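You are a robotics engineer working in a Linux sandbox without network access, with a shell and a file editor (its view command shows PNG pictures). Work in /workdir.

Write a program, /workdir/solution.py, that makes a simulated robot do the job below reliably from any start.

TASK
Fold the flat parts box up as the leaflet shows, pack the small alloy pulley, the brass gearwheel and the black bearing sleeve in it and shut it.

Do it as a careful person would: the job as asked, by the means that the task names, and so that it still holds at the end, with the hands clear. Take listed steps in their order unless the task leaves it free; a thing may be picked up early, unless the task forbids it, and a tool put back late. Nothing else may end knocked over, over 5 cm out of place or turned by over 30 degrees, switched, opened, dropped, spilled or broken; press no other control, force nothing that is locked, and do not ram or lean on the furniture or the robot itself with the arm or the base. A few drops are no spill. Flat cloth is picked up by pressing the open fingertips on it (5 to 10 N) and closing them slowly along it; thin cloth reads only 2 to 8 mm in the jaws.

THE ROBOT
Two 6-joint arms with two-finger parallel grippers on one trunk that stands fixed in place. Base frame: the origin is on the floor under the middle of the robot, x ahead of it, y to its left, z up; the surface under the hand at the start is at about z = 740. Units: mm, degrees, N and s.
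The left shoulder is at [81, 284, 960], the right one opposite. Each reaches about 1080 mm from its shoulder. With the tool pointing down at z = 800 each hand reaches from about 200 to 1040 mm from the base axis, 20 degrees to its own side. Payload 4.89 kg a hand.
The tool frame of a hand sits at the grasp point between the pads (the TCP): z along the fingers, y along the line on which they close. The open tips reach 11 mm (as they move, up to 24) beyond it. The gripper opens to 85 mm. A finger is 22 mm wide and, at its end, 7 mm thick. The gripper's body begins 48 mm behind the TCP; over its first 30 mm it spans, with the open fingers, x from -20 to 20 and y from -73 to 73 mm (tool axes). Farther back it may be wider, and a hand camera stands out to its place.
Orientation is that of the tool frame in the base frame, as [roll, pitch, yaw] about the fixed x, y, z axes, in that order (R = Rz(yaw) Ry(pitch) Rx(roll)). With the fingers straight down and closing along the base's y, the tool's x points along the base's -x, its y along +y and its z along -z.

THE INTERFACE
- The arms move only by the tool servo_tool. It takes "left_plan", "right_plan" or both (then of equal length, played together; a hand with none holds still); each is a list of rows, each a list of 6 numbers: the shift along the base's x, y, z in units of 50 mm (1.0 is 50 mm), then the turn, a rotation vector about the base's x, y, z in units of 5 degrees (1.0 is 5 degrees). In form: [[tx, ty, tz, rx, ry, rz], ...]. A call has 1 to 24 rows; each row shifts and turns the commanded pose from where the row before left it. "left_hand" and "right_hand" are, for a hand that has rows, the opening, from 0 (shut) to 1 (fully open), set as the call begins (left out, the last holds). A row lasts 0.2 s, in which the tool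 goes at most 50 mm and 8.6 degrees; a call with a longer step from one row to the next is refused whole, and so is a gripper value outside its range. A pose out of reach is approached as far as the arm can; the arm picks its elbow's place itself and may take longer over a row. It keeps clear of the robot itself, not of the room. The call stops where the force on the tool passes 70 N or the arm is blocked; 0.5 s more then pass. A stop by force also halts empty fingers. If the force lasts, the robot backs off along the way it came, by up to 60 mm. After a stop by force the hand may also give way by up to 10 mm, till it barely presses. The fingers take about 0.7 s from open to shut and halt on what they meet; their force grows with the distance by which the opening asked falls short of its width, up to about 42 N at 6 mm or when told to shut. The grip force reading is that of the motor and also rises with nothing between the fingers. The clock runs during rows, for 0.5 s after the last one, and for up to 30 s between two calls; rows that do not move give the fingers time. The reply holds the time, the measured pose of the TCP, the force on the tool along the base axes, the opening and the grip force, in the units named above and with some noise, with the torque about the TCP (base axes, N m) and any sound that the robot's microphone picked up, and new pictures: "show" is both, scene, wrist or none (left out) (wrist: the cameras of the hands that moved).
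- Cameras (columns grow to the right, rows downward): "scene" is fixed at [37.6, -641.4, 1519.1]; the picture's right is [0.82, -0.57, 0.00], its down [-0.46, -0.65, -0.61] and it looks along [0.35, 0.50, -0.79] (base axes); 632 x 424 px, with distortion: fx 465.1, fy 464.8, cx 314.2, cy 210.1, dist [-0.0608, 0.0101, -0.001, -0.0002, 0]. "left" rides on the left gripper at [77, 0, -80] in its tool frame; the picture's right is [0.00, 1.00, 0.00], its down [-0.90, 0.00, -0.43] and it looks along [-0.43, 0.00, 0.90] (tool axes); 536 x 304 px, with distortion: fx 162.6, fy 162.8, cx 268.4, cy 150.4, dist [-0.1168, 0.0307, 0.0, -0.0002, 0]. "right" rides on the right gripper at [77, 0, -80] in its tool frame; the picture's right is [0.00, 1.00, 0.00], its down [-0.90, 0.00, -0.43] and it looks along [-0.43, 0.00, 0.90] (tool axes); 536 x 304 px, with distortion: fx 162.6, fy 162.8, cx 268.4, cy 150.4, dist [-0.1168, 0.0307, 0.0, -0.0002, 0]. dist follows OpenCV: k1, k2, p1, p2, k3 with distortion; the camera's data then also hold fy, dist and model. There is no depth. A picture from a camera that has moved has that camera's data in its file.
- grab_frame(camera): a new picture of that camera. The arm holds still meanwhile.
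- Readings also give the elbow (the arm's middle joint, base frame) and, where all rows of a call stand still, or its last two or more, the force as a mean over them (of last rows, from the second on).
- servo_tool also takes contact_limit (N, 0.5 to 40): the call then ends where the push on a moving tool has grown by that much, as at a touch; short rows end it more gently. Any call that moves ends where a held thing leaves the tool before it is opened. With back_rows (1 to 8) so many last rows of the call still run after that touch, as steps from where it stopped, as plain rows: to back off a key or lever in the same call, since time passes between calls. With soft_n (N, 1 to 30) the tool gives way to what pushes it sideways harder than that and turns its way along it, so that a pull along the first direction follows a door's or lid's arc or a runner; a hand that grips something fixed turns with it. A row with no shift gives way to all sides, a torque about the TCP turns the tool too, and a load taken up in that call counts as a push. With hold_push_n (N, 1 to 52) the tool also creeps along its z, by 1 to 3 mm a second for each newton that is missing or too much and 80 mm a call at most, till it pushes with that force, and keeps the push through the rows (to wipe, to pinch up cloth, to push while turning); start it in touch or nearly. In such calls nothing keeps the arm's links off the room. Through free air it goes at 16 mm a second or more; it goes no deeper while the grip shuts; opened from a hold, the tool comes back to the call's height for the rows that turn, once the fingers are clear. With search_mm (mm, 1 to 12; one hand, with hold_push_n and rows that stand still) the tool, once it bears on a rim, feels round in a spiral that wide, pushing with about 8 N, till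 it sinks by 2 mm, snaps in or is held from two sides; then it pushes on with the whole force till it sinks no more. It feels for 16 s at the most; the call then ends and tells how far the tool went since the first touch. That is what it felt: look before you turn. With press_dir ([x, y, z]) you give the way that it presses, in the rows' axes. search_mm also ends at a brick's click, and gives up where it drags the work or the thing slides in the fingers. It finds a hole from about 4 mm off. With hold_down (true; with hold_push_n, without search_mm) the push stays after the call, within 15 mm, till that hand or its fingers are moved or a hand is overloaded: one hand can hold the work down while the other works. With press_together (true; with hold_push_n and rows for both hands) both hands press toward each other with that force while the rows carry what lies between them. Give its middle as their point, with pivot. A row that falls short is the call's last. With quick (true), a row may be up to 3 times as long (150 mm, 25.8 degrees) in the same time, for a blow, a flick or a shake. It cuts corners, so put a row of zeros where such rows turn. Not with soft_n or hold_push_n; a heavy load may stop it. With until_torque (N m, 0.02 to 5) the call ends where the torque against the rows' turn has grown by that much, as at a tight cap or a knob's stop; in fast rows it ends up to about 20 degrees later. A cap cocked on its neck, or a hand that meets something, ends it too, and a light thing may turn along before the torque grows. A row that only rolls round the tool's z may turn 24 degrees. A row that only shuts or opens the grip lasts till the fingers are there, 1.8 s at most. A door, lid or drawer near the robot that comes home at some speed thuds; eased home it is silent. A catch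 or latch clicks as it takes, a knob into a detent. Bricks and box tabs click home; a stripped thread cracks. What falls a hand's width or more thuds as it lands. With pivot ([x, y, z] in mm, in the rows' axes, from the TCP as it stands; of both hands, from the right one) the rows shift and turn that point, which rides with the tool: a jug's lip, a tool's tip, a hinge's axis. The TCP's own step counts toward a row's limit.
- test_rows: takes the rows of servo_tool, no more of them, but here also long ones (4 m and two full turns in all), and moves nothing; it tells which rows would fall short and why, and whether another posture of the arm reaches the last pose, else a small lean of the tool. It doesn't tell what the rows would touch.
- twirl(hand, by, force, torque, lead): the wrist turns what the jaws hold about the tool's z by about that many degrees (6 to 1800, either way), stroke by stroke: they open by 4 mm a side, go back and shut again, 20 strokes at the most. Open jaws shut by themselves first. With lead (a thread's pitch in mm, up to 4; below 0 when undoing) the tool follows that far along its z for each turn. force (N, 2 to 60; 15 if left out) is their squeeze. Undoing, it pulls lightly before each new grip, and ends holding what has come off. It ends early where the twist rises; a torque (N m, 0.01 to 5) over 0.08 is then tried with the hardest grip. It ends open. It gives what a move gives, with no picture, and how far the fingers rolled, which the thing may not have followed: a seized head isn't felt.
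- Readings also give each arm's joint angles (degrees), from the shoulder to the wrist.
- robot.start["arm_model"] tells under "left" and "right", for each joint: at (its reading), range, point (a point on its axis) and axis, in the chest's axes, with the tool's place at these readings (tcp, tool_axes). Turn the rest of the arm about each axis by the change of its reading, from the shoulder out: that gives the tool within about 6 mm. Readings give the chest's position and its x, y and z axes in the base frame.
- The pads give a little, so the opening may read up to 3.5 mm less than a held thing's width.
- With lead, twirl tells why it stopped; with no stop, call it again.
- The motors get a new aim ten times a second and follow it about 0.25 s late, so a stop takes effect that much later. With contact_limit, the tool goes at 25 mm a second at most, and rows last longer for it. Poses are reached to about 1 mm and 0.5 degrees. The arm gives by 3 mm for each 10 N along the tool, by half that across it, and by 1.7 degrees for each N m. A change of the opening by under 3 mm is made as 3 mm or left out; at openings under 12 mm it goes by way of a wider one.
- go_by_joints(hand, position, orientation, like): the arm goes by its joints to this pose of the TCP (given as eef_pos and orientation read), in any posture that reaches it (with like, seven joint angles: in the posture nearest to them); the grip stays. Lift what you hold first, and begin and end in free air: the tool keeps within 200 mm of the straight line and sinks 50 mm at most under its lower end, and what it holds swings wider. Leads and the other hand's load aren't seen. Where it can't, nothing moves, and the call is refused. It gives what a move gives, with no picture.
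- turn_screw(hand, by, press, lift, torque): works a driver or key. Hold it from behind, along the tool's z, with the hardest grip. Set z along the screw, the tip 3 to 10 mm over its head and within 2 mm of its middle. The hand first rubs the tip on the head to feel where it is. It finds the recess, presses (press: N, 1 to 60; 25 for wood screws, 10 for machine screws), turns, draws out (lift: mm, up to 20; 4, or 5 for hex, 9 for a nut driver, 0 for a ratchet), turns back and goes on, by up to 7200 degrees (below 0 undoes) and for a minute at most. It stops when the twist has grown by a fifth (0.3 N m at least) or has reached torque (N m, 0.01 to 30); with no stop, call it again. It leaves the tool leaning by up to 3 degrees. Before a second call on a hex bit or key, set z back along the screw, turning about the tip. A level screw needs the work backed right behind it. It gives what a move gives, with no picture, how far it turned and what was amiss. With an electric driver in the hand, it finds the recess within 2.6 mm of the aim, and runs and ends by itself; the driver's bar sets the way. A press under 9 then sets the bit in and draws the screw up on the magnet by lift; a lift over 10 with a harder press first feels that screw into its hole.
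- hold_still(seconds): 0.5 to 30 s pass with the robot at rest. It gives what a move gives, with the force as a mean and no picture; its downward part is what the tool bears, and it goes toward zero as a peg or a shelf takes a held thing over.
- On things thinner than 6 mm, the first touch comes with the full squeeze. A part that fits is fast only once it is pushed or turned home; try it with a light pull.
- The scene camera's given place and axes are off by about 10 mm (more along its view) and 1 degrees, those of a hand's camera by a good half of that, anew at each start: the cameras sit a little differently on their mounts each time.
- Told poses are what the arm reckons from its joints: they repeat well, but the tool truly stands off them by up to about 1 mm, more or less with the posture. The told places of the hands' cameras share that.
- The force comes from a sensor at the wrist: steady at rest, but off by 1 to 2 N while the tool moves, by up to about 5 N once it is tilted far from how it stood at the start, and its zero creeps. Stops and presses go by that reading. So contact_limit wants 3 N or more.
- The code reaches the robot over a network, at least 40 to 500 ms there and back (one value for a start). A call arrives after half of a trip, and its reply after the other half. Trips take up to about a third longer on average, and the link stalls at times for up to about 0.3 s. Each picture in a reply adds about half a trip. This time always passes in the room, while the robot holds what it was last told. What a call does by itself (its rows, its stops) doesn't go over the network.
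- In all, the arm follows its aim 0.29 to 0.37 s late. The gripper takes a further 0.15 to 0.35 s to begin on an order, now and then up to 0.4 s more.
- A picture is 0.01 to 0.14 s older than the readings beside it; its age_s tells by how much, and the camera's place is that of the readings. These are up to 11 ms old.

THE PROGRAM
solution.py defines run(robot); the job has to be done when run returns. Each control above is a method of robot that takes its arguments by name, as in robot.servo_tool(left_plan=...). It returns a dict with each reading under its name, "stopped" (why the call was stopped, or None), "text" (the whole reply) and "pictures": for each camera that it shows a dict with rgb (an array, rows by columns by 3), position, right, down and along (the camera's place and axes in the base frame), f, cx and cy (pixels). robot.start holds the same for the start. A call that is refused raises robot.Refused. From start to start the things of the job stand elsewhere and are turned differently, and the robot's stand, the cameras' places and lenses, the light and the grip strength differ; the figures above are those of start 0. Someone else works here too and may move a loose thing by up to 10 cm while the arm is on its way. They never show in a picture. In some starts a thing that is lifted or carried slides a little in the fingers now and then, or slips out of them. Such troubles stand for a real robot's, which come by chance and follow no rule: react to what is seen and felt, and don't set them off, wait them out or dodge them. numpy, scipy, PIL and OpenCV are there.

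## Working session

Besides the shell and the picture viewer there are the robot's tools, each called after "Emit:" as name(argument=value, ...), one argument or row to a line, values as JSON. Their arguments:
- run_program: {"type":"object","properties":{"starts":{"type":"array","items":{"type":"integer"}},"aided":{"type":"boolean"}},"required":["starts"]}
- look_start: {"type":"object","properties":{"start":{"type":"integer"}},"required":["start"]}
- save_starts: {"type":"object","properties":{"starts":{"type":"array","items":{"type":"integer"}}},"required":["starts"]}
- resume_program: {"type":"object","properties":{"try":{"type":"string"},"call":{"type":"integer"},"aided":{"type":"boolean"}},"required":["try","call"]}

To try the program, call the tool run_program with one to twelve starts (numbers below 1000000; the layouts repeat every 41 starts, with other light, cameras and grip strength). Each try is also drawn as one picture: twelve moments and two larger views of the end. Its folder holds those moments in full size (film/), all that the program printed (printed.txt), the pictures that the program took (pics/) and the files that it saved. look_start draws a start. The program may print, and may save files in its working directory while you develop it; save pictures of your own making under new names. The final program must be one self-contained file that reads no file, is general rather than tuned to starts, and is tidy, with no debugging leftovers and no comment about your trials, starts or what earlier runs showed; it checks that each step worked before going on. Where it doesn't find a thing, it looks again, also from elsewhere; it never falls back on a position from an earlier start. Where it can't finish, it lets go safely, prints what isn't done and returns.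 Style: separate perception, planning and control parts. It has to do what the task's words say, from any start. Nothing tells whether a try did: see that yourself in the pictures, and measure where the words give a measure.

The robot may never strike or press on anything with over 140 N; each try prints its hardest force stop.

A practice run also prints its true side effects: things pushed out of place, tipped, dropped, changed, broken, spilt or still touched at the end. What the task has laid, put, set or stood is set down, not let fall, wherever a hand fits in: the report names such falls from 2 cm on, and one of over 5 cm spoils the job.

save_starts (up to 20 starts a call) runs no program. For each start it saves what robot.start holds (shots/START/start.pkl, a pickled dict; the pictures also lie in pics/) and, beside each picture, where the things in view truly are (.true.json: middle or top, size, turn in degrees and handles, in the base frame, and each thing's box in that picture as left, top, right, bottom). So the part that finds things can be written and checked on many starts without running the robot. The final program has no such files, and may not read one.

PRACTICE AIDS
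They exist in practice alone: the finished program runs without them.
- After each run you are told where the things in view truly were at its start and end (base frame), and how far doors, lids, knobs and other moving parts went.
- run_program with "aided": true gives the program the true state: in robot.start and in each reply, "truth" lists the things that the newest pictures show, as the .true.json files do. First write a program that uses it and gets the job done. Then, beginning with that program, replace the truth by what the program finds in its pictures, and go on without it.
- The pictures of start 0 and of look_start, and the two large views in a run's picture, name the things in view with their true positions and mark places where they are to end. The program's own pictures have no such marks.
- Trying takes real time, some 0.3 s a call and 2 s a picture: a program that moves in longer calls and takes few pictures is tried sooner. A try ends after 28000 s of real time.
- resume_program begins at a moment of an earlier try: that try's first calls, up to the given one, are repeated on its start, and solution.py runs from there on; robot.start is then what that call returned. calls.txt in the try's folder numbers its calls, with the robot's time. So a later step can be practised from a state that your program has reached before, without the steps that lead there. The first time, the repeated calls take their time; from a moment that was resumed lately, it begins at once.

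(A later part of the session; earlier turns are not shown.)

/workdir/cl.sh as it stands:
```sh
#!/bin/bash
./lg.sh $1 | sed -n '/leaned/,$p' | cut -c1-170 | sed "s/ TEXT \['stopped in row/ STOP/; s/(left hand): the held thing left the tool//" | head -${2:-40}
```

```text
      TRUE bw=88 fw=90 iw=95 lbe=90 lfe=90 llw=96 ls=89 lid=92 lf=88 rbe=90 rfe=90 rlw=96 rs=90 wt=85 @450,-246,7
The box is folded, packed and shut.

start 3: the program ran to its end; ended at 778 s after 351 calls; force stops 0; side effects: none; picture: runs/072_start3/film.png
truly, at the start (base frame, mm): flat parts box middle [390.0, -171.0, 741.0], turned 177.0 degrees; small alloy pulley middle [605.0, 58.0, 748.0], turned 81.0 degrees; flat parts box inside top [390.0, -173.0, 743.0], turned 177.0 degrees; brass gearwheel middle [320.0, 83.0, 748.0], turned -104.0 degrees; black bearing sleeve middle [410.0, 152.0, 748.0], turned 72.0 degrees; flat parts box left lid wing middle [484.0, -402.0, 741.0], turned to 0.0 degrees (shut 90.0, open 0.0); flat parts box left back ear middle [501.0, -291.0, 741.0], turned to 0.0 degrees (shut 90.0, open 0.0); flat parts box lid middle [377.0, -392.0, 741.0], turned to 0.0 degrees (shut 90.0, open 0.0); flat parts box back wall middle [383.0, -284.0, 741.0], turned to -0.0 degrees (shut 90.0, open 0.0); flat parts box left side middle [508.0, -178.0, 741.0], turned to 0.0 degrees (shut 90.0, open 0.0); flat parts box inner wall middle [400.0, 1.0, 741.0], turned to -0.0 degrees (shut 90.0, open 0.0); flat parts box lid flap middle [371.0, -495.0, 741.0], turned to 0.0 degrees (shut 90.0, open 0.0); flat parts box wall top middle [399.0, -28.0, 741.0], turned to -0.0 degrees (shut 90.0, open 0.0); flat parts box left front ear middle [515.0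, -66.0, 741.0], turned to -0.0 degrees (shut 90.0, open 0.0); flat parts box front wall middle [397.0, -58.0, 741.0], turned to -0.0 degrees (shut 90.0, open 0.0); flat parts box right lid wing middle [269.0, -389.0, 741.0], turned to 0.0 degrees (shut 90.0, open 0.0)
truly, at the end (base frame, mm): flat parts box middle [436.0, -257.0, 741.0], turned -174.0 degrees; small alloy pulley middle [398.0, -276.0, 751.0], turned 81.0 degrees; flat parts box inside top [436.0, -259.0, 743.0], turned -174.0 degrees; brass gearwheel middle [434.0, -223.0, 751.0], turned 174.0 degrees; black bearing sleeve middle [481.0, -267.0, 751.0], turned 73.0 degrees; flat parts box back wall middle [445.0, -345.0, 768.0], turned to 87.6 degrees (shut 90.0, open 0.0); flat parts box left back ear middle [506.0, -334.0, 768.0], turned to 89.5 degrees (shut 90.0, open 0.0); flat parts box right back ear middle [382.0, -347.0, 768.0], turned to 89.4 degrees (shut 90.0, open 0.0); flat parts box lid middle [437.0, -264.0, 796.0], turned to 91.6 degrees (shut 90.0, open 0.0); flat parts box left lid wing middle [521.0, -252.0, 775.0], turned to 95.1 degrees (shut 90.0, open 0.0); flat parts box left side middle [527.0, -248.0, 768.0], turned to 90.0 degrees (shut 90.0, open 0.0); flat parts box right lid wing middle [352.0, -270.0, 775.0], turned to 96.6 degrees (shut 90.0, open 0.0); flat parts box right side middle [345.0, -267.0, 768.0], turned to 89.2 degrees (shut 90.0, open 0.0)
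truly, parts that move: flat parts box left lid wing turns from 90 (shut) to 0 (open) degrees: 0 at the start, 0 to 162.4 on the way, 95.1 at the end; flat parts box left back ear turns from 90 (shut) to 0 (open) degrees: 0 at the start, -68.1 to 153.1 on the way, 89.5 at the end; flat parts box lid turns from 90 (shut) to 0 (open) degrees: 0 at the start, -1.2 to 91.6 on the way, 91.6 at the end; flat parts box back wall turns from 90 (shut) to 0 (open) degrees: -0 at the start, -0 to 90.5 on the way, 87.6 at the end; flat parts box left side turns from 90 (shut) to 0 (open) degrees: 0 at the start, 0 to 157.8 on the way, 90 at the end; flat parts box inner wall turns from 90 (shut) to 0 (open) degrees: -0 at the start, -0 to 133.5 on the way, 92.4 at the end; flat parts box lid flap turns from 90 (shut) to 0 (open) degrees: 0 at the start, -0.1 to 118 on the way, 88 at the end; flat parts box wall top turns from 90 (shut) to 0 (open) degrees: -0 at the start, -0.4 to 92.1 on the way, 86.8 at the end
768 look x=435.0 y=-258.0 yaw=6.8 agree 0.96 n 289 
      TRUE bw=88 fw=90 iw=92 lbe=90 lfe=90 llw=95 ls=90 lid=92 lf=88 rbe=89 rfe=90 rlw=97 rs=89 wt=87 @436,-257,6
The box is folded, packed and shut.

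start 4: the program ran to its end; ended at 764 s after 359 calls; force stops 0; side effects: none; picture: runs/072_start4/film.png
truly, at the start (base frame, mm): flat parts box middle [408.0, -106.0, 741.0], turned 175.0 degrees; small alloy pulley middle [357.0, 327.0, 748.0], turned 175.0 degrees; flat parts box inside top [408.0, -108.0, 743.0], turned 175.0 degrees; brass gearwheel middle [361.0, 160.0, 748.0], turned 13.0 degrees; black bearing sleeve middle [470.0, 213.0, 748.0], turned 116.0 degrees; leaflet middle [764.0, -112.0, 873.0], turned -81.0 degrees; flat parts box left side middle [526.0, -117.0, 741.0], turned to 0.0 degrees (shut 90.0, open 0.0); flat parts box left back ear middle [515.0, -229.0, 741.0], turned to 0.0 degrees (shut 90.0, open 0.0); flat parts box left front ear middle [536.0, -5.0, 741.0], turned to -0.0 degrees (shut 90.0, open 0.0); flat parts box left lid wing middle [494.0, -340.0, 741.0], turned to 0.0 degrees (shut 90.0, open 0.0); flat parts box back wall middle [397.0, -219.0, 741.0], turned to -0.0 degrees (shut 90.0, open 0.0); flat parts box front wall middle [419.0, 7.0, 741.0], turned to -0.0 degrees (shut 90.0, open 0.0); flat parts box lid middle [387.0, -326.0, 741.0], turned to 0.0 degrees (shut 90.0, open 0.0); flat parts box wall top middle [422.0, 36.0, 741.0], turned to -0.0 degrees (shut 90.0, open 0.0); flat parts box inner wall middle [424.0, 66.0, 741.0], turned to -0.0 degrees (shut 90.0, open 0.0); flat parts box right side middle [290.0, -95.0, 741.0], turned to 0.0 degrees (shut 90.0, open 0.0)
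truly, at the end (base frame, mm): flat parts box middle [442.0, -260.0, 741.0], turned -174.0 degrees; small alloy pulley middle [481.0, -270.0, 751.0], turned 175.0 degrees; flat parts box inside top [442.0, -262.0, 743.0], turned -174.0 degrees; brass gearwheel middle [405.0, -279.0, 751.0], turned 13.0 degrees; black bearing sleeve middle [439.0, -224.0, 751.0], turned 25.0 degrees; flat parts box back wall middle [451.0, -347.0, 768.0], turned to 87.6 degrees (shut 90.0, open 0.0); flat parts box left back ear middle [513.0, -337.0, 768.0], turned to 89.4 degrees (shut 90.0, open 0.0); flat parts box right back ear middle [388.0, -350.0, 768.0], turned to 89.4 degrees (shut 90.0, open 0.0); flat parts box lid middle [443.0, -267.0, 796.0], turned to 91.4 degrees (shut 90.0, open 0.0); flat parts box left lid wing middle [527.0, -255.0, 775.0], turned to 94.8 degrees (shut 90.0, open 0.0); flat parts box left side middle [534.0, -251.0, 768.0], turned to 89.2 degrees (shut 90.0, open 0.0); flat parts box right lid wing middle [358.0, -272.0, 775.0], turned to 95.8 degrees (shut 90.0, open 0.0); flat parts box right side middle [351.0, -269.0, 768.0], turned to 89.2 degrees (shut 90.0, open 0.0)
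truly, parts that move: flat parts box left side turns from 90 (shut) to 0 (open) degrees: 0 at the start, 0 to 157.8 on the way, 89.2 at the end; flat parts box left back ear turns from 90 (shut) to 0 (open) degrees: 0 at the start, -68.1 to 153.1 on the way, 89.4 at the end; flat parts box left front ear turns from 90 (shut) to 0 (open) degrees: -0 at the start, -68.1 to 143.6 on the way, 89.6 at the end; flat parts box left lid wing turns from 90 (shut) to 0 (open) degrees: 0 at the start, 0 to 162.5 on the way, 94.8 at the end; flat parts box back wall turns from 90 (shut) to 0 (open) degrees: -0 at the start, -0 to 90.5 on the way, 87.6 at the end; flat parts box front wall turns from 90 (shut) to 0 (open) degrees: -0 at the start, -0.1 to 90.5 on the way, 89.5 at the end; flat parts box lid turns from 90 (shut) to 0 (open) degrees: 0 at the start, -1.1 to 91.5 on the way, 91.4 at the end; flat parts box wall top turns from 90 (shut) to 0 (open) degrees: -0 at the start, -0.3 to 90.6 on the way, 85.7 at the end
754 look x=441.7 y=-259.1 yaw=5.3 agree 0.95 n 299 
      TRUE bw=88 fw=90 iw=93 lbe=89 lfe=90 llw=95 ls=89 lid=91 lf=88 rbe=89 rfe=90 rlw=96 rs=89 wt=86 @442,-260,6
The box is folded, packed and shut.

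start 7: the program ran to its end; ended at 802 s after 365 calls; force stops 0; side effects: none; picture: runs/072_start7/film.png
truly, at the start (base frame, mm): flat parts box middle [494.0, -112.0, 741.0], turned 148.0 degrees; small alloy pulley middle [433.0, 150.0, 748.0], turned -80.0 degrees; flat parts box inside top [493.0, -114.0, 743.0], turned 148.0 degrees; brass gearwheel middle [512.0, 130.0, 748.0], turned -119.0 degrees; black bearing sleeve middle [665.0, 75.0, 748.0], turned 3.0 degrees; flat parts box left side middle [594.0, -176.0, 741.0], turned to 0.0 degrees (shut 90.0, open 0.0); flat parts box left back ear middle [533.0, -270.0, 741.0], turned to 0.0 degrees (shut 90.0, open 0.0); flat parts box left front ear middle [654.0, -81.0, 741.0], turned to -0.0 degrees (shut 90.0, open 0.0); flat parts box back wall middle [433.0, -208.0, 741.0], turned to -0.0 degrees (shut 90.0, open 0.0); flat parts box front wall middle [555.0, -17.0, 741.0], turned to -0.0 degrees (shut 90.0, open 0.0); leaflet middle [863.0, -82.0, 873.0], turned -77.0 degrees; flat parts box wall top middle [571.0, 9.0, 741.0], turned to -0.0 degrees (shut 90.0, open 0.0); flat parts box inner wall middle [587.0, 33.0, 741.0], turned to -0.0 degrees (shut 90.0, open 0.0); flat parts box left lid wing middle [464.0, -360.0, 741.0], turned to 0.0 degrees (shut 90.0, open 0.0); flat parts box right side middle [394.0, -49.0, 741.0], turned to 0.0 degrees (shut 90.0, open 0.0); flat parts box lid middle [375.0, -299.0, 741.0], turned to 0.0 degrees (shut 90.0, open 0.0)
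truly, at the end (base frame, mm): flat parts box middle [468.0, -261.0, 741.0], turned -178.0 degrees; small alloy pulley middle [431.0, -276.0, 751.0], turned -80.0 degrees; flat parts box inside top [468.0, -263.0, 743.0], turned -178.0 degrees; brass gearwheel middle [507.0, -274.0, 751.0], turned -119.0 degrees; black bearing sleeve middle [468.0, -225.0, 751.0], turned -87.0 degrees; flat parts box back wall middle [471.0, -349.0, 768.0], turned to 87.6 degrees (shut 90.0, open 0.0); flat parts box left back ear middle [533.0, -343.0, 768.0], turned to 89.5 degrees (shut 90.0, open 0.0); flat parts box right back ear middle [408.0, -347.0, 768.0], turned to 89.5 degrees (shut 90.0, open 0.0); flat parts box lid middle [468.0, -268.0, 795.0], turned to 91.9 degrees (shut 90.0, open 0.0); flat parts box left lid wing middle [553.0, -262.0, 775.0], turned to 96.2 degrees (shut 90.0, open 0.0); flat parts box left side middle [560.0, -258.0, 768.0], turned to 89.2 degrees (shut 90.0, open 0.0); flat parts box right lid wing middle [384.0, -267.0, 775.0], turned to 97.4 degrees (shut 90.0, open 0.0); flat parts box right side middle [376.0, -264.0, 768.0], turned to 89.2 degrees (shut 90.0, open 0.0)
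truly, parts that move: flat parts box left side turns from 90 (shut) to 0 (open) degrees: 0 at the start, 0 to 157.2 on the way, 89.2 at the end; flat parts box left back ear turns from 90 (shut) to 0 (open) degrees: 0 at the start, -65.9 to 153.5 on the way, 89.5 at the end; flat parts box left front ear turns from 90 (shut) to 0 (open) degrees: -0 at the start, -66 to 144.6 on the way, 89.6 at the end; flat parts box back wall turns from 90 (shut) to 0 (open) degrees: -0 at the start, -0 to 90.5 on the way, 87.6 at the end; flat parts box front wall turns from 90 (shut) to 0 (open) degrees: -0 at the start, -0.1 to 90.6 on the way, 89.5 at the end; flat parts box wall top turns from 90 (shut) to 0 (open) degrees: -0 at the start, -0.3 to 91 on the way, 86.3 at the end; flat parts box inner wall turns from 90 (shut) to 0 (open) degrees: -0 at the start, -0 to 125.4 on the way, 92.9 at the end; flat parts box left lid wing turns from 90 (shut) to 0 (open) degrees: 0 at the start, -0.1 to 164.4 on the way, 96.2 at the end
792 look x=468.2 y=-260.9 yaw=1.9 agree 0.90 n 277 
      TRUE bw=88 fw=90 iw=93 lbe=90 lfe=90 llw=96 ls=89 lid=92 lf=88 rbe=90 rfe=90 rlw=97 rs=89 wt=86 @468,-261,2
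The box is folded, packed and shut.

start 8: the program ran to its end; ended at 857 s after 342 calls; force stops 0; side effects: none; picture: runs/072_start8/film.png
truly, at the start (base frame, mm): flat parts box middle [470.0, -131.0, 741.0], turned -168.0 degrees; small alloy pulley middle [594.0, 205.0, 748.0], turned -66.0 degrees; flat parts box inside top [470.0, -132.0, 743.0], turned -168.0 degrees; brass gearwheel middle [494.0, 145.0, 748.0], turned 163.0 degrees; black bearing sleeve middle [361.0, 148.0, 748.0], turned 125.0 degrees; leaflet middle [748.0, -79.0, 873.0], turned -88.0 degrees; flat parts box left side middle [585.0, -105.0, 741.0], turned to 0.0 degrees (shut 90.0, open 0.0); flat parts box left back ear middle [609.0, -215.0, 741.0], turned to 0.0 degrees (shut 90.0, open 0.0); flat parts box left front ear middle [561.0, 5.0, 741.0], turned to -0.0 degrees (shut 90.0, open 0.0); flat parts box back wall middle [494.0, -241.0, 741.0], turned to -0.0 degrees (shut 90.0, open 0.0); flat parts box front wall middle [445.0, -20.0, 741.0], turned to -0.0 degrees (shut 90.0, open 0.0); flat parts box wall top middle [439.0, 9.0, 741.0], turned to -0.0 degrees (shut 90.0, open 0.0); flat parts box inner wall middle [432.0, 38.0, 741.0], turned to -0.0 degrees (shut 90.0, open 0.0); flat parts box right side middle [354.0, -156.0, 741.0], turned to 0.0 degrees (shut 90.0, open 0.0); flat parts box left lid wing middle [623.0, -327.0, 741.0], turned to 0.0 degrees (shut 90.0, open 0.0); flat parts box right back ear middle [379.0, -266.0, 741.0], turned to 0.0 degrees (shut 90.0, open 0.0)
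truly, at the end (base frame, mm): flat parts box middle [447.0, -250.0, 741.0], turned -173.0 degrees; small alloy pulley middle [488.0, -259.0, 751.0], turned -68.0 degrees; flat parts box inside top [448.0, -251.0, 743.0], turned -173.0 degrees; brass gearwheel middle [445.0, -215.0, 751.0], turned 74.0 degrees; black bearing sleeve middle [418.0, -268.0, 751.0], turned 125.0 degrees; flat parts box back wall middle [458.0, -337.0, 768.0], turned to 87.6 degrees (shut 90.0, open 0.0); flat parts box left back ear middle [520.0, -325.0, 768.0], turned to 89.4 degrees (shut 90.0, open 0.0); flat parts box right back ear middle [396.0, -340.0, 768.0], turned to 89.4 degrees (shut 90.0, open 0.0); flat parts box lid middle [448.0, -257.0, 795.0], turned to 91.8 degrees (shut 90.0, open 0.0); flat parts box left lid wing middle [532.0, -243.0, 775.0], turned to 96.3 degrees (shut 90.0, open 0.0); flat parts box left side middle [538.0, -238.0, 768.0], turned to 89.2 degrees (shut 90.0, open 0.0); flat parts box right lid wing middle [364.0, -264.0, 775.0], turned to 97.4 degrees (shut 90.0, open 0.0); flat parts box right side middle [356.0, -261.0, 768.0], turned to 89.2 degrees (shut 90.0, open 0.0)
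truly, parts that move: flat parts box left side turns from 90 (shut) to 0 (open) degrees: 0 at the start, 0 to 157.8 on the way, 89.2 at the end; flat parts box left back ear turns from 90 (shut) to 0 (open) degrees: 0 at the start, -68 to 150.5 on the way, 89.4 at the end; flat parts box left front ear turns from 90 (shut) to 0 (open) degrees: -0 at the start, -68.1 to 145.1 on the way, 89.6 at the end; flat parts box back wall turns from 90 (shut) to 0 (open) degrees: -0 at the start, -0 to 90.5 on the way, 87.6 at the end; flat parts box front wall turns from 90 (shut) to 0 (open) degrees: -0 at the start, -0.1 to 90.5 on the way, 89.5 at the end; flat parts box wall top turns from 90 (shut) to 0 (open) degrees: -0 at the start, -0.4 to 91.1 on the way, 86.2 at the end; flat parts box inner wall turns from 90 (shut) to 0 (open) degrees: -0 at the start, -0 to 127.6 on the way, 93 at the end; flat parts box right side turns from 90 (shut) to 0 (open) degrees: 0 at the start, 0 to 156.3 on the way, 89.2 at the end
844 look x=447.3 y=-250.7 yaw=7.0 agree 0.97 n 310 
      TRUE bw=88 fw=90 iw=93 lbe=89 lfe=90 llw=96 ls=89 lid=92 lf=88 rbe=89 rfe=90 rlw=97 rs=89 wt=86 @447,-250,7
The box is folded, packed and shut.

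start 10: the program ran to its end; ended at 797 s after 377 calls; force stops 0; side effects: none; picture: runs/072_start10/film.png
truly, at the start (base frame, mm): flat parts box middle [440.0, -19.0, 741.0], turned 169.0 degrees; small alloy pulley middle [660.0, 133.0, 748.0], turned 17.0 degrees; flat parts box inside top [440.0, -21.0, 743.0], turned 169.0 degrees; brass gearwheel middle [511.0, 217.0, 748.0], turned -84.0 degrees; black bearing sleeve middle [322.0, 245.0, 748.0], turned 92.0 degrees; flat parts box left side middle [556.0, -41.0, 741.0], turned to 0.0 degrees (shut 90.0, open 0.0); flat parts box left back ear middle [536.0, -151.0, 741.0], turned to 0.0 degrees (shut 90.0, open 0.0); flat parts box back wall middle [419.0, -130.0, 741.0], turned to -0.0 degrees (shut 90.0, open 0.0); flat parts box inner wall middle [472.0, 151.0, 741.0], turned to -0.0 degrees (shut 90.0, open 0.0); flat parts box left front ear middle [577.0, 70.0, 741.0], turned to -0.0 degrees (shut 90.0, open 0.0); flat parts box left lid wing middle [505.0, -260.0, 741.0], turned to 0.0 degrees (shut 90.0, open 0.0); flat parts box wall top middle [467.0, 122.0, 741.0], turned to -0.0 degrees (shut 90.0, open 0.0); leaflet middle [821.0, 20.0, 873.0], turned -89.0 degrees; flat parts box front wall middle [461.0, 92.0, 741.0], turned to -0.0 degrees (shut 90.0, open 0.0); flat parts box lid middle [400.0, -236.0, 741.0], turned to 0.0 degrees (shut 90.0, open 0.0); flat parts box right side middle [324.0, 3.0, 741.0], turned to 0.0 degrees (shut 90.0, open 0.0)
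truly, at the end (base frame, mm): flat parts box middle [440.0, -255.0, 741.0], turned -174.0 degrees; small alloy pulley middle [402.0, -274.0, 751.0], turned 19.0 degrees; flat parts box inside top [440.0, -257.0, 743.0], turned -174.0 degrees; brass gearwheel middle [480.0, -265.0, 751.0], turned -84.0 degrees; black bearing sleeve middle [438.0, -226.0, 751.0], turned 1.0 degrees; flat parts box back wall middle [450.0, -342.0, 768.0], turned to 87.6 degrees (shut 90.0, open 0.0); flat parts box left back ear middle [512.0, -331.0, 768.0], turned to 89.4 degrees (shut 90.0, open 0.0); flat parts box right back ear middle [387.0, -345.0, 768.0], turned to 89.5 degrees (shut 90.0, open 0.0); flat parts box lid middle [441.0, -262.0, 796.0], turned to 91.6 degrees (shut 90.0, open 0.0); flat parts box left lid wing middle [525.0, -249.0, 775.0], turned to 94.9 degrees (shut 90.0, open 0.0); flat parts box left side middle [531.0, -245.0, 768.0], turned to 89.2 degrees (shut 90.0, open 0.0); flat parts box right lid wing middle [356.0, -268.0, 775.0], turned to 96.4 degrees (shut 90.0, open 0.0); flat parts box right side middle [349.0, -265.0, 768.0], turned to 89.5 degrees (shut 90.0, open 0.0)
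truly, parts that move: flat parts box left side turns from 90 (shut) to 0 (open) degrees: 0 at the start, 0 to 157.8 on the way, 89.2 at the end; flat parts box left back ear turns from 90 (shut) to 0 (open) degrees: 0 at the start, -68 to 151.4 on the way, 89.4 at the end; flat parts box back wall turns from 90 (shut) to 0 (open) degrees: -0 at the start, -0 to 90.5 on the way, 87.6 at the end; flat parts box inner wall turns from 90 (shut) to 0 (open) degrees: -0 at the start, -0 to 130.1 on the way, 92.8 at the end; flat parts box left front ear turns from 90 (shut) to 0 (open) degrees: -0 at the start, -68.1 to 143 on the way, 89.6 at the end; flat parts box left lid wing turns from 90 (shut) to 0 (open) degrees: 0 at the start, 0 to 162.7 on the way, 94.9 at the end; flat parts box wall top turns from 90 (shut) to 0 (open) degrees: -0 at the start, -0.4 to 91.2 on the way, 86.5 at the end; flat parts box front wall turns from 90 (shut) to 0 (open) degrees: -0 at the start, -0.1 to 90.6 on the way, 89.5 at the end
787 look x=439.1 y=-254.8 yaw=6.4 agree 0.93 n 588 
      TRUE bw=88 fw=90 iw=93 lbe=89 lfe=90 llw=95 lid=92 lf=88 rbe=90 rfe=90 wt=86 @440,-255,6
The box is folded, packed and shut.

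start 11: the program ran to its end; ended at 359 s after 147 calls; force stops 1, the hardest at 70 N; side effects: none; picture: runs/072_start11/film.png
truly, at the start (base frame, mm): flat parts box middle [404.0, -237.0, 741.0], turned -171.0 degrees; small alloy pulley middle [335.0, 52.0, 748.0], turned 150.0 degrees; flat parts box inside top [404.0, -239.0, 743.0], turned -171.0 degrees; brass gearwheel middle [452.0, 58.0, 748.0], turned -115.0 degrees; black bearing sleeve middle [552.0, 93.0, 748.0], turned -88.0 degrees; flat parts box left back ear middle [538.0, -329.0, 741.0], turned to 0.0 degrees (shut 90.0, open 0.0); flat parts box left lid wing middle [546.0, -442.0, 741.0], turned to 0.0 degrees (shut 90.0, open 0.0); flat parts box left side middle [520.0, -218.0, 741.0], turned to 0.0 degrees (shut 90.0, open 0.0); flat parts box back wall middle [422.0, -349.0, 741.0], turned to -0.0 degrees (shut 90.0, open 0.0); flat parts box lid middle [439.0, -455.0, 741.0], turned to 0.0 degrees (shut 90.0, open 0.0); leaflet middle [831.0, -174.0, 873.0], turned -96.0 degrees; flat parts box left front ear middle [502.0, -107.0, 741.0], turned to -0.0 degrees (shut 90.0, open 0.0); flat parts box lid flap middle [455.0, -557.0, 741.0], turned to 0.0 degrees (shut 90.0, open 0.0); flat parts box right back ear middle [305.0, -367.0, 741.0], turned to 0.0 degrees (shut 90.0, open 0.0); flat parts box inner wall middle [376.0, -67.0, 741.0], turned to -0.0 degrees (shut 90.0, open 0.0); flat parts box right lid wing middle [333.0, -476.0, 741.0], turned to 0.0 degrees (shut 90.0, open 0.0)
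truly, at the end (base frame, mm): flat parts box middle [440.0, -259.0, 741.0], turned -173.0 degrees; small alloy pulley middle [335.0, 52.0, 748.0], turned 150.0 degrees; flat parts box inside top [441.0, -261.0, 743.0], turned -173.0 degrees; brass gearwheel middle [452.0, 58.0, 748.0], turned -115.0 degrees; black bearing sleeve middle [552.0, 93.0, 748.0], turned -88.0 degrees; flat parts box lid flap middle [480.0, -581.0, 742.0], turned to 0.0 degrees (shut 90.0, open 0.0); flat parts box lid middle [468.0, -478.0, 742.0], turned to -0.3 degrees (shut 90.0, open 0.0); flat parts box left lid wing middle [575.0, -469.0, 742.0], turned to 0.0 degrees (shut 90.0, open 0.0); flat parts box right lid wing middle [361.0, -495.0, 742.0], turned to 0.0 degrees (shut 90.0, open 0.0); flat parts box left back ear middle [562.0, -351.0, 768.0], turned to -37.0 degrees (shut 90.0, open 0.0); flat parts box back wall middle [454.0, -371.0, 742.0], turned to 0.2 degrees (shut 90.0, open 0.0); flat parts box right back ear middle [347.0, -379.0, 768.0], turned to -32.0 degrees (shut 90.0, open 0.0); flat parts box left side middle [532.0, -248.0, 768.0], turned to 89.4 degrees (shut 90.0, open 0.0); flat parts box right side middle [349.0, -270.0, 768.0], turned to 89.4 degrees (shut 90.0, open 0.0)
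truly, parts that move: flat parts box left back ear turns from 90 (shut) to 0 (open) degrees: 0 at the start, -69.2 to 0.1 on the way, -37 at the end; flat parts box left lid wing turns from 90 (shut) to 0 (open) degrees: 0 at the start, 0 to 0.1 on the way, 0 at the end; flat parts box left side turns from 90 (shut) to 0 (open) degrees: 0 at the start, 0 to 158.1 on the way, 89.4 at the end; flat parts box back wall turns from 90 (shut) to 0 (open) degrees: -0 at the start, -0 to 0.3 on the way, 0.2 at the end; flat parts box lid turns from 90 (shut) to 0 (open) degrees: 0 at the start, -0.3 to 0 on the way, -0.3 at the end; flat parts box left front ear turns from 90 (shut) to 0 (open) degrees: -0 at the start, -69.2 to 143.7 on the way, 89.6 at the end; flat parts box lid flap turns from 90 (shut) to 0 (open) degrees: 0 at the start, 0 to 0 on the way, 0 at the end; flat parts box right back ear turns from 90 (shut) to 0 (open) degrees: 0 at the start, -62.1 to 0.1 on the way, -32 at the end
   TEXT ['stops so far: 1, the hardest at 70 N']
   TEXT ['stops so far: 1, the hardest at 70 N']
   TEXT ['stops so far: 1, the hardest at 70 N']

start 12: the program ran to its end; ended at 810 s after 372 calls; force stops 0; side effects: none; picture: runs/072_start12/film.png
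truly, at the start (base frame, mm): flat parts box middle [379.0, -13.0, 741.0], turned 174.0 degrees; small alloy pulley middle [376.0, 278.0, 748.0], turned -77.0 degrees; flat parts box inside top [379.0, -15.0, 743.0], turned 174.0 degrees; brass gearwheel middle [596.0, 327.0, 748.0], turned -14.0 degrees; black bearing sleeve middle [461.0, 262.0, 748.0], turned -115.0 degrees; flat parts box left side middle [496.0, -26.0, 741.0], turned to 0.0 degrees (shut 90.0, open 0.0); leaflet middle [794.0, 32.0, 873.0], turned -90.0 degrees; flat parts box left front ear middle [509.0, 86.0, 741.0], turned to -0.0 degrees (shut 90.0, open 0.0); flat parts box left back ear middle [484.0, -138.0, 741.0], turned to 0.0 degrees (shut 90.0, open 0.0); flat parts box front wall middle [391.0, 99.0, 741.0], turned to -0.0 degrees (shut 90.0, open 0.0); flat parts box back wall middle [366.0, -126.0, 741.0], turned to -0.0 degrees (shut 90.0, open 0.0); flat parts box wall top middle [395.0, 129.0, 741.0], turned to -0.0 degrees (shut 90.0, open 0.0); flat parts box inner wall middle [398.0, 158.0, 741.0], turned to -0.0 degrees (shut 90.0, open 0.0); flat parts box left lid wing middle [461.0, -248.0, 741.0], turned to 0.0 degrees (shut 90.0, open 0.0); flat parts box lid middle [354.0, -233.0, 741.0], turned to 0.0 degrees (shut 90.0, open 0.0); flat parts box right side middle [261.0, 0.0, 741.0], turned to -0.0 degrees (shut 90.0, open 0.0)
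truly, at the end (base frame, mm): flat parts box middle [441.0, -258.0, 741.0], turned -175.0 degrees; small alloy pulley middle [405.0, -275.0, 751.0], turned -76.0 degrees; flat parts box inside top [441.0, -260.0, 743.0], turned -175.0 degrees; brass gearwheel middle [480.0, -270.0, 751.0], turned -14.0 degrees; black bearing sleeve middle [439.0, -221.0, 751.0], turned 155.0 degrees; flat parts box left back ear middle [510.0, -336.0, 768.0], turned to 89.4 degrees (shut 90.0, open 0.0); flat parts box back wall middle [448.0, -346.0, 768.0], turned to 87.6 degrees (shut 90.0, open 0.0); flat parts box right back ear middle [385.0, -347.0, 768.0], turned to 89.4 degrees (shut 90.0, open 0.0); flat parts box lid middle [441.0, -265.0, 795.0], turned to 91.8 degrees (shut 90.0, open 0.0); flat parts box left lid wing middle [526.0, -255.0, 775.0], turned to 94.9 degrees (shut 90.0, open 0.0); flat parts box left side middle [532.0, -251.0, 768.0], turned to 89.3 degrees (shut 90.0, open 0.0); flat parts box right lid wing middle [356.0, -269.0, 775.0], turned to 95.7 degrees (shut 90.0, open 0.0); flat parts box right side middle [349.0, -266.0, 768.0], turned to 89.2 degrees (shut 90.0, open 0.0)
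truly, parts that move: flat parts box left side turns from 90 (shut) to 0 (open) degrees: 0 at the start, 0 to 157.9 on the way, 89.3 at the end; flat parts box left front ear turns from 90 (shut) to 0 (open) degrees: -0 at the start, -68.3 to 144.3 on the way, 89.6 at the end; flat parts box left back ear turns from 90 (shut) to 0 (open) degrees: 0 at the start, -68.3 to 153.5 on the way, 89.4 at the end; flat parts box front wall turns from 90 (shut) to 0 (open) degrees: -0 at the start, -0.1 to 90.5 on the way, 89.5 at the end; flat parts box back wall turns from 90 (shut) to 0 (open) degrees: -0 at the start, -0 to 90.5 on the way, 87.6 at the end; flat parts box wall top turns from 90 (shut) to 0 (open) degrees: -0 at the start, -0.4 to 91.9 on the way, 86.8 at the end; flat parts box inner wall turns from 90 (shut) to 0 (open) degrees: -0 at the start, -0 to 132.1 on the way, 92.4 at the end; flat parts box left lid wing turns from 90 (shut) to 0 (open) degrees: 0 at the start, 0 to 162.5 on the way, 94.9 at the end
800 look x=440.9 y=-258.0 yaw=4.7 agree 0.98 n 316 
      TRUE bw=88 fw=90 iw=92 lbe=89 lfe=90 llw=95 ls=89 lid=92 lf=88 rbe=89 rfe=90 rlw=96 rs=89 wt=87 @441,-258,5
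The box is folded, packed and shut.
```

```bash
cd /workdir; for s in 11 40; do echo == $s; grep -v "stops so far" runs/072_start$s/log.txt | sed -n '/leaned/,$p' | sed 's/array//g; s/  */ /g' | cut -c1-200 | head -34; done; echo; grep -v "stops so far" runs/072_start40/log.txt | tail -8 | cut -c1-250
```

```text
== 11
313 leaned l tip [-8.6 82.4 31.3] F [ 2.4 -5.8 6.6] op 12.4
322 pinched l tip [-8.7 83.4 23.3] F [-4. 3.9 13.9] op 9.2
324 lever l tip [-8.6 83.3 23.4] F [-6.7 10.1 26.3] op 9.2 0.9
326 lever l tip [-8.6 83.3 23.4] F [-7.4 8.3 29.1] op 9.2 1.7
328 lever l tip [-8.6 83.3 23.3] F [-8. 10. 34.8] op 9.2 2.3
330 lever l tip [-8.7 83.2 23.2] F [-6.9 9.8 37.5] op 9.2 3.4
332 lever l tip [-8.8 83.3 23.2] F [-6.7 11.9 41.1] op 9.2 3.8
 TEXT ['heard: click, click']
333 lever l tip [-9.3 83.4 23.3] F [-3.2 5.6 41.3] op 9.6 4.3
335 lever l tip [-9.8 83.5 24. ] F [ 6.6 -7. 34.2] op 9.6 5.0
337 lever l tip [-11.1 83.3 25.7] F [10.3 -9.6 41.8] op 9.6 5.4
Stopped: stopped in row 3 (left hand): the force on the tool passed its limit at 70 N (the readings are from after the stop); the commanded pose is now the measured one. Not done: folding and locking 
== 40
342 leaned l tip [-9.4 82.2 31.1] F [ 2. -5.7 -3.2] op 12.5
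350 pinched l tip [-9.1 83.2 23.4] F [-3.9 3.9 12.2] op 9.3
352 lever l tip [-8.8 83.3 23.3] F [-8.1 9.6 23.9] op 9.3 -0.1
354 lever l tip [-8.8 83.3 23.3] F [-10.2 11.4 32.6] op 9.3 2.4
355 lever l tip [-8.7 83.3 23.4] F [-9.7 11.8 33. ] op 9.3 2.8
357 lever l tip [-8.9 83.2 23.3] F [-9.3 12.1 36.7] op 9.3 3.3
 TEXT ['heard: click, click']
358 lever l tip [-9.2 83. 23.7] F [-11.6 15.1 41.9] op 9.6 3.4
360 lever l tip [-9.7 83.2 24.5] F [-0.6 2.8 32. ] op 9.6 4.1
361 lever l tip [-10.5 82.8 26.7] F [-19.6 24.4 43.3] op 9.6 3.7
364 eased l tip [-9.9 81. 39.4] F [ 0.1 -4.2 -19.4] op 9.9
378 look x=485.4 y=-260.4 yaw=1.6 front wall=89.7 agree 0.92 n 106 
 TRUE fw=90 iw=92 lbe=-35 lfe=90 ls=89 rbe=-33 rfe=90 rs=89 wt=87 @484,-260,1
400 look x=484.9 y=-260.2 yaw=1.1 agree 0.77 n 146 
 TRUE fw=90 iw=92 lbe=-35 lfe=90 ls=89 rbe=-33 rfe=90 rs=89 wt=87 @484,-260,1
412 look x=485.2 y=-260.4 yaw=1.0 agree 0.88 n 155 
 TRUE fw=90 iw=92 lbe=87 lfe=90 ls=89 rbe=-33 rfe=90 rs=89 wt=87 @484,-260,1
424 look x=485.4 y=-260.4 yaw=1.1 agree 0.86 n 134 
 TRUE fw=90 iw=92 lbe=87 lfe=90 ls=89 rbe=83 rfe=90 rs=90 wt=87 @484,-260,1
440 pinch r tip [ 0.5 83.7 22.8] F [-0.8 -0.4 0.6] op 9.6
445 tipped r tip [ 0.6 -111.6 171.2] F [-5.5 -0. 10. ] op 9.6
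460 look x=483.3 y=-260.1 yaw=1.2 back wall=32.0 agree 0.90 n 237 
 TRUE bw=33 iw=95 lbe=86 ls=89 lid=-1 rbe=84 rs=89 wt=84 @482,-261,1
489 held l tip [ 0.3 -214.9 7.1] F [-1. -0. 43.8] op 0.0
492 look x=483.0 y=-262.7 yaw=1.3 rock=31.5 agree 0.92 n 127 
 TRUE bw=32 iw=95 lbe=86 ls=89 rbe=84 rs=89 wt=84 @483,-274,1
497 table r tip [-139.4 -264.8 -0. ] F [-0.9 0.8 4.5] op 85.1
501 edge r tip [-132.2 -265.5 -0.3] F [-11.2 -0.4 3.5] op 85.8
508 top r tip [-117.3 -265.4 32.4] F [-14. 1.5 7.5] op 85.8
515 over r tip [ -61.1 -269.7 12.6] F [-4.4 0.7 3.7] op 0.0
524 look x=482.5 y=-262.5 yaw=1.5 near wing=101.0 agree 0.90 n 105 
 TRUE bw=32 iw=95 lbe=86 ls=89 rbe=84 rlw=97 rs=89 wt=84 @483,-274,1
530 table r tip [ 140. -265.4 -0.4] F [-0.5 -0.3 3.1] op 85.8
534 edge r tip [ 131.4 -265.8 -0.2] F [9.9 0.8 0.4] op 85.8

743   lid 50 l tip [-0.5 92.6 42. ] F [1.4 3.9 5.8] op 0.0 r tip [  0.4   3.9 134.7] F [ 1.4 -1.4  0.6] op 0.0
752   tuck in l tip [-0.4 76.3 65. ] F [1.4 5.1 6.1] op 0.0 r tip [ 0.6 30.6 81.5] F [ 1.6 -3.2  2.2] op 0.0
757   lid 84 r tip [ 0.3 32.7 70. ] F [ 1.6 -0.8  1.2] op 0.0
759   lid 87 r tip [ 0.7 33.5 64.1] F [ 1.7 -1.   1.3] op 0.0
760   lid 88.7 r tip [ 1.  33.3 60.7] F [ 2.  -0.3  1. ] op 0.0
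777 look x=480.0 y=-265.4 yaw=2.1 agree 0.95 n 283 
      TRUE bw=88 fw=90 iw=96 lbe=90 lfe=90 llw=95 ls=89 lid=91 lf=88 rbe=90 rfe=90 rlw=96 rs=89 wt=84 @480,-264,2
The box is folded, packed and shut.
```

```bash
cd /workdir && for s in 28 2 3 4 7 8 10 12; do echo == $s; grep -v "stops so far" runs/072_start$s/log.txt | sed -n '/leaned/,/TRUE/p' | sed 's/array//g; s/  */ /g' | cut -c1-140 | grep -v "look"; done; grep -n "passed its limit" runs/072_start40/log.txt | cut -c1-200; grep -n -B3 -A3 "stops so far" runs/072_start40/log.txt | head -12 | cut -c1-200
```

```text
== 28
463 leaned l tip [-7.2 81.7 32.4] F [ 7.4 -8.8 0.5] op 12.4
471 pinched l tip [-8.6 83.3 24. ] F [-6.9 6.2 11.8] op 9.2
473 lever l tip [-8.7 83.2 23.9] F [-9. 9.4 25.2] op 9.2 1.0
475 lever l tip [-8.7 83.3 23.9] F [-8.4 9.9 30.7] op 9.2 1.7
476 lever l tip [-8.7 83.3 23.8] F [-9.6 9.3 34. ] op 9.2 2.4
478 lever l tip [-8.8 83.2 23.9] F [-10.5 12.8 37.9] op 9.2 3.2
 TEXT ['heard: click, click']
479 lever l tip [-9.7 83.7 23.7] F [-7. 9.2 41.4] op 9.7 3.1
480 lever l tip [-10. 83.6 23.8] F [-6.9 9.6 41.1] op 9.7 2.8
482 lever l tip [-10.3 83.7 24.1] F [-6.4 8.1 45.7] op 9.7 4.2
488 eased l tip [-11.3 84.2 24.8] F [ 4.6 -1.8 -0.6] op 9.7
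 TRUE fw=90 iw=88 lbe=-34 lfe=90 ls=91 rbe=-31 rfe=90 rs=91 wt=92 @446,-244,7
== 2
295 leaned l tip [-8.4 83. 31.5] F [-0.7 -8.8 2.9] op 12.8
304 pinched l tip [-8.1 82.6 23.1] F [-3.2 2.8 12.3] op 9.2
305 lever l tip [-8. 82.6 23.1] F [-5.9 5.7 25.6] op 9.2 1.6
307 lever l tip [-8.2 82.4 23. ] F [-8.2 7.8 32. ] op 9.2 2.3
308 lever l tip [-8.1 82.4 23. ] F [-7.1 9.1 35.2] op 9.2 1.9
310 lever l tip [-8.1 82.4 23. ] F [-7.2 8.6 35.4] op 9.2 4.2
312 lever l tip [-8.3 82.6 22.9] F [ 0.4 -1.2 31.8] op 9.2 4.4
 TEXT ['heard: click, click']
313 lever l tip [-8.9 82.5 23.1] F [-1.4 4.2 43.1] op 9.5 4.2
315 lever l tip [-9.7 82.8 24.8] F [ 8.3 -8.6 36. ] op 9.5 5.3
321 eased l tip [-10. 83.1 24.9] F [ 3.3 -0. 20.4] op 9.5
 TRUE fw=90 iw=91 lbe=-36 lfe=90 ls=89 rbe=-30 rfe=90 rs=89 wt=88 @452,-244,7
== 3
304 leaned l tip [-9.4 82.4 31.1] F [ 2.1 -5.1 2.3] op 17.7
313 pinched l tip [-9.1 83.5 23.9] F [-3.7 3.5 16.3] op 9.5
314 lever l tip [-9.2 83.6 23.8] F [-4.6 6.7 24.9] op 9.2 1.4
316 lever l tip [-9.3 83.6 23.8] F [-8.2 10.6 32.6] op 9.2 1.7
318 lever l tip [-9.3 83.5 23.8] F [-7.2 11.4 35.9] op 9.2 2.4
 TEXT ['heard: click, click']
320 lever l tip [-9.8 84.1 24.1] F [-5.6 7.6 36.3] op 9.5 2.4
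321 lever l tip [-10.2 83.9 24.3] F [-6.6 10.2 42.1] op 9.5 2.6
323 lever l tip [-10.4 84. 24.5] F [-5.9 9.6 44.6] op 9.5 3.4
329 eased l tip [-11.6 84.1 24.8] F [ 6.4 -3.7 -5.6] op 9.5
 TRUE fw=90 iw=89 lbe=-36 lfe=90 ls=90 rbe=-35 rfe=90 rs=90 wt=91 @442,-253,6
== 4
326 leaned l tip [-8.5 81.9 32.4] F [ 5.7 -3.1 2.9] op 12.1
336 pinched l tip [-8.3 83.2 21.8] F [-5.4 5.3 16.1] op 9.2
337 lever l tip [-8.4 83.3 21.7] F [-8.2 8.7 26.8] op 9.2 1.7
338 lever l tip [-8.3 83.2 21.7] F [-7.2 11.1 30. ] op 9.7 2.1
 TEXT ['heard: click, click']
340 lever l tip [-9.1 83.1 21.8] F [-6.1 9.6 35.1] op 9.7 2.3
341 lever l tip [-9.3 83.1 22. ] F [-5.1 9.1 35.1] op 9.7 2.7
343 lever l tip [-9.4 83.1 22.1] F [-8.6 9.5 41.5] op 9.7 3.2
349 eased l tip [-9.3 83.3 22.4] F [ 6.3 -3.4 -2.5] op 9.7
 TRUE fw=90 iw=90 lbe=-35 lfe=90 ls=89 rbe=-34 rfe=90 rs=89 wt=89 @445,-257,6
== 7
351 leaned l tip [-9.2 82.2 32.2] F [ 1.1 -7.6 2. ] op 11.9
361 pinched l tip [-9.3 82.6 22.2] F [-6.3 5.8 15.9] op 9.2
363 lever l tip [-9.2 82.6 22.1] F [-9.2 9.2 24.8] op 9.2 1.5
364 lever l tip [-9.3 82.6 22.1] F [-8.9 10.8 30.5] op 9.2 2.2
366 lever l tip [-9.3 82.6 22.1] F [-8.3 8.2 35.3] op 9.6 2.8
 TEXT ['heard: click, click']
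368 lever l tip [-9.5 82.3 21.8] F [-8.5 11.4 37. ] op 9.6 3.2
369 lever l tip [-9.8 82.3 22.1] F [-3.9 5.2 34.9] op 9.6 3.8
371 lever l tip [-10.6 82.5 23.7] F [-0.5 1.9 41.4] op 9.6 4.2
376 eased l tip [-11.1 83.3 23.8] F [ 9.5 -5.1 6.5] op 9.6
 TRUE fw=90 iw=90 lbe=-34 lfe=90 ls=89 rbe=-33 rfe=90 rs=89 wt=90 @472,-258,2
== 8
320 leaned l tip [-8.4 82.7 31.4] F [ 1.8 -3.8 1. ] op 12.8
330 pinched l tip [-8.5 83.4 23.2] F [-2.3 3.4 12.4] op 9.2
332 lever l tip [-8.5 83.4 23.1] F [-5.3 7.8 28. ] op 9.2 1.5
333 lever l tip [-8.5 83.3 23.2] F [-7.2 9.9 31.8] op 9.2 2.6
335 lever l tip [-8.5 83.4 23.1] F [-7.7 9.1 35.1] op 9.2 2.0
337 lever l tip [-8.5 83.4 23.1] F [-6.5 10.8 35.1] op 9.2 3.0
 TEXT ['heard: click, click']
339 lever l tip [-8.9 83.4 23. ] F [-6.1 8.9 41. ] op 9.5 3.3
341 lever l tip [-9.1 83.4 23.1] F [-5.5 9. 44.2] op 9.5 3.2
343 lever l tip [-9.6 83.5 23.9] F [-0.3 2.3 41. ] op 9.5 4.5
349 eased l tip [-10. 83.7 24.5] F [ 8.2 -7.2 5.2] op 9.5
 TRUE fw=90 iw=90 lbe=-36 lfe=90 ls=89 rbe=-33 rfe=90 rs=89 wt=90 @450,-244,7
== 10
350 leaned l tip [-8.6 82.3 32. ] F [ 4.4 -5.3 0.5] op 13.7
358 pinched l tip [-9.2 84.5 24.2] F [-5.7 5.7 15.9] op 9.1
359 lever l tip [-9.3 84.6 24. ] F [-7.9 10.3 25.4] op 9.1 0.8
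361 lever l tip [-9.4 84.5 24. ] F [-7.5 12.7 31.6] op 9.1 1.9
362 lever l tip [-9.5 84.5 24.3] F [-8.9 10.3 33.9] op 9.6 2.0
 TEXT ['heard: click, click']
364 lever l tip [-10.1 84.5 24.4] F [-6.8 10.6 38. ] op 10.1 2.1
365 lever l tip [-10.4 84.6 24.6] F [-6.9 7. 40.5] op 10.1 2.7
367 lever l tip [-10.6 84.4 24.9] F [-7.5 11.7 44. ] op 10.1 3.0
372 eased l tip [-11.6 85.2 25.2] F [ 4.9 -1.8 -0.7] op 9.6
 TRUE fw=90 iw=89 lbe=-35 lfe=90 ls=89 rbe=-32 rfe=90 rs=89 wt=90 @446,-252,6
== 12
352 leaned l tip [-9. 82.5 31.8] F [-0.3 -7.2 2.3] op 13.1
361 pinched l tip [-9.5 83.8 24.3] F [-4.4 2.9 16. ] op 9.2
362 lever l tip [-9.6 83.7 24.3] F [-5.4 7. 27.5] op 9.2 1.1
364 lever l tip [-9.5 83.7 24.2] F [-7.5 8.9 32. ] op 9.2 1.9
365 lever l tip [-9.5 83.8 23.9] F [-7.8 9.6 34.9] op 9.2 2.2
 TEXT ['heard: click, click']
367 lever l tip [-10.1 83.8 24.1] F [-5.9 8.2 35.1] op 9.7 2.3
368 lever l tip [-10.5 83.8 24.3] F [-5.9 9. 40.7] op 9.7 2.8
370 lever l tip [-10.7 83.6 24.7] F [-9. 8.8 44.8] op 9.7 3.4
376 eased l tip [-11.5 84.1 25.3] F [ 6.6 -4.9 -2.6] op 9.7
 TRUE fw=90 iw=89 lbe=-36 lfe=90 ls=89 rbe=-35 rfe=90 rs=89 wt=90 @450,-256,4
65:   TEXT ['stops so far: 1, the hardest at 74 N', 'stopped (left hand): the force on the tool passed its limit at 74 N (the readings are from after the stop); the commanded pose is now the measured 
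62-358   lever l tip [-9.2 83.  23.7] F [-11.6  15.1  41.9] op 9.6 3.4
63-360   lever l tip [-9.7 83.2 24.5] F [-0.6  2.8 32. ] op 9.6 4.1
64-361   lever l tip [-10.5  82.8  26.7] F [-19.6  24.4  43.3] op 9.6 3.7
65:   TEXT ['stops so far: 1, the hardest at 74 N', 'stopped (left hand): the force on the tool passed its limit at 74 N (the readings are from after the stop); the commanded pose is now the measured 
66:   TEXT ['stops so far: 1, the hardest at 74 N']
67-364   eased l tip [-9.9 81.  39.4] F [  0.1  -4.2 -19.4] op 9.9
68:   TEXT ['stops so far: 1, the hardest at 74 N']
69:   TEXT ['stops so far: 1, the hardest at 74 N']
70:   TEXT ['stops so far: 1, the hardest at 74 N']
71:   TEXT ['stops so far: 1, the hardest at 74 N']
72-378 look x=485.4 y=-260.4 yaw=1.6 front wall=89.7 agree 0.92 n 106 
73-      TRUE fw=90 iw=92 lbe=-35 lfe=90 ls=89 rbe=-33 rfe=90 rs=89 wt=87 @484,-260,1
```

```bash
cd /workdir && ls bak; for d in bak/src_06*; do echo $d; done; sed -n '/^def click_front_wall/,/^LOCKED/p' $(ls -d bak/src_06* | tail -1)/e_job.py; ./cl.sh 068_start6 24; cat res.py
```

```text
src_052
src_060
src_065
src_068
src_071
src_072
bak/src_060
bak/src_065
bak/src_068
def click_front_wall(cell, pinch):
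    """Leaflet step 5: press the top of the wall with the palm till its tabs click into the floor.

    A light pinch keeps the tabs over their slots and still lets the pads slide down the wall.
    """
    arm, leaning = cell.left, tool(-X, PALM_LEAN, X)
    arm.shape(12).move((WALL_GRIP + 4 * Z, tool(-X)), (WALL_GRIP + 6 * Z, leaning), turn_step=4, still=3)
    trace('  leaned', arm)
    heard, pinched = len(cell.sounds), False
    for _ in range(24):
        push = arm.force()[2]
        if push > 14 and not pinched:
            arm.grip(pinch)
            pinched = True
        elif push > (50 if ' '.join(cell.sounds[heard:]).count('click') > 1 else 60):
            break
        else:
            arm.shift(-np.clip((62 - push) / 4, 1, 3) * Z, still=3)
        trace('  press', arm)
    cell.wait(3)
    arm.shift(arm.force()[2] / 2.7 * Z, step=5, still=2)
    arm.grip(40)
    arm.move((WALL_GRIP + 12 * Z, leaning), (WALL_GRIP + 50 * Z, tool(-X, 30, X)), (WALL_GRIP + 95 * Z, tool(-X)),
             still=2)
    arm.settle()


LOCKED_FRONT = {'front wall': 89.5, 'wall top': 84, 'inner wall': 96, 'near side': 89.4, 'far side': 89.4,
518 leaned l tip [ 0.9 81.7 33. ] F [ 1.4 -5.4 6.1] op 13.2
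520 press l tip [-0.7 81.8 29.3] F [ 0.4 -4.6 5.2] op 12.7
522 press l tip [-0.3 82. 28.1] F [-2.8 -3. 9.3] op 12.7
523 press l tip [-0. 82.1 26.9] F [-2.8 -1.3 13.8] op 12.4
525 press l tip [ 0.4 82.3 26.1] F [-4.5 1.9 20. ] op 12.4
527 press l tip [ 0.4 83.2 25.8] F [-3.7 2.5 20. ] op 10.8
529 press l tip [ 0.3 83.3 25.6] F [-3.4 0.6 27.6] op 10.5
530 press l tip [ 0.6 83.4 24.9] F [-5.4 5.2 33.4] op 9.7
532 press l tip [ 0.8 83.2 23. ] F [-7.1 6.5 37.7] op 10.0
 TEXT ['heard: click, click', 'stopped in row 3 
 STOP 2 
536 press l tip [ 2.2 81.7 21.1] F [-11.5 4. 45. ] op 9.7
 STOP 2 
 STOP 3 
541 press l tip [ 3.9 80.1 20.4] F [-7.8 -2.4 49.9] op 9.7
543 press l tip [ 4.1 80.2 20. ] F [-9. -0.8 58.3] op 9.7
560 look x=480.7 y=-260.7 yaw=1.0 front wall=87.7 agree 0.75 n 87 
 TRUE fw=90 iw=87 lbe=-37 lfe=90 ls=91 rbe=-34 rfe=90 rs=91 wt=92 @481,-262,1
585 look x=477.4 y=-258.0 yaw=1.3 agree 0.72 n 144 
 TRUE fw=90 iw=87 lbe=-37 lfe=90 ls=91 rbe=-34 rfe=90 rs=90 wt=92 @477,-260,1
599 look x=477.5 y=-258.3 yaw=1.3 agree 0.81 n 148 
 TRUE fw=90 iw=87 lbe=88 lfe=90 ls=90 rbe=-34 rfe=90 rs=90 wt=92 @477,-260,1
611 look x=477.4 y=-257.9 yaw=1.4 agree 0.75 n 126 
 TRUE fw=90 iw=88 lbe=88 lfe=90 ls=90 rbe=84 rfe=90 rs=90 wt=91 @477,-260,1
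import sys,glob,os,re
d=glob.glob('/workdir/runs/%s*'%sys.argv[1])[0]
for l in open(d+'/marks.txt'):
    if l.startswith('=='):
        m=re.match(r'== (\S+) (\S+) (\{.*?\}) (\{.*\})',l); r=dict(step=m[1],t=float(m[2]),box=eval(m[3]),mounts=eval(m[4]))
    else: r=eval(l)
    if r['step']==sys.argv[2]: break
else: sys.exit('no mark')
c=[l.split() for l in open(d+'/calls.txt') if 'hold_still' in l]
print(os.path.basename(d),min(c,key=lambda w:abs(float(w[1])-r['t'])))
open('/workdir/exp/_r.py','w').write(open('/workdir/exp/m2.py').read()+'\nRESUME=%r\n'%r+(open(sys.argv[3]).read() if len(sys.argv)>3 else ''))
os.system('/workdir/build.sh exp/_r.py')
```

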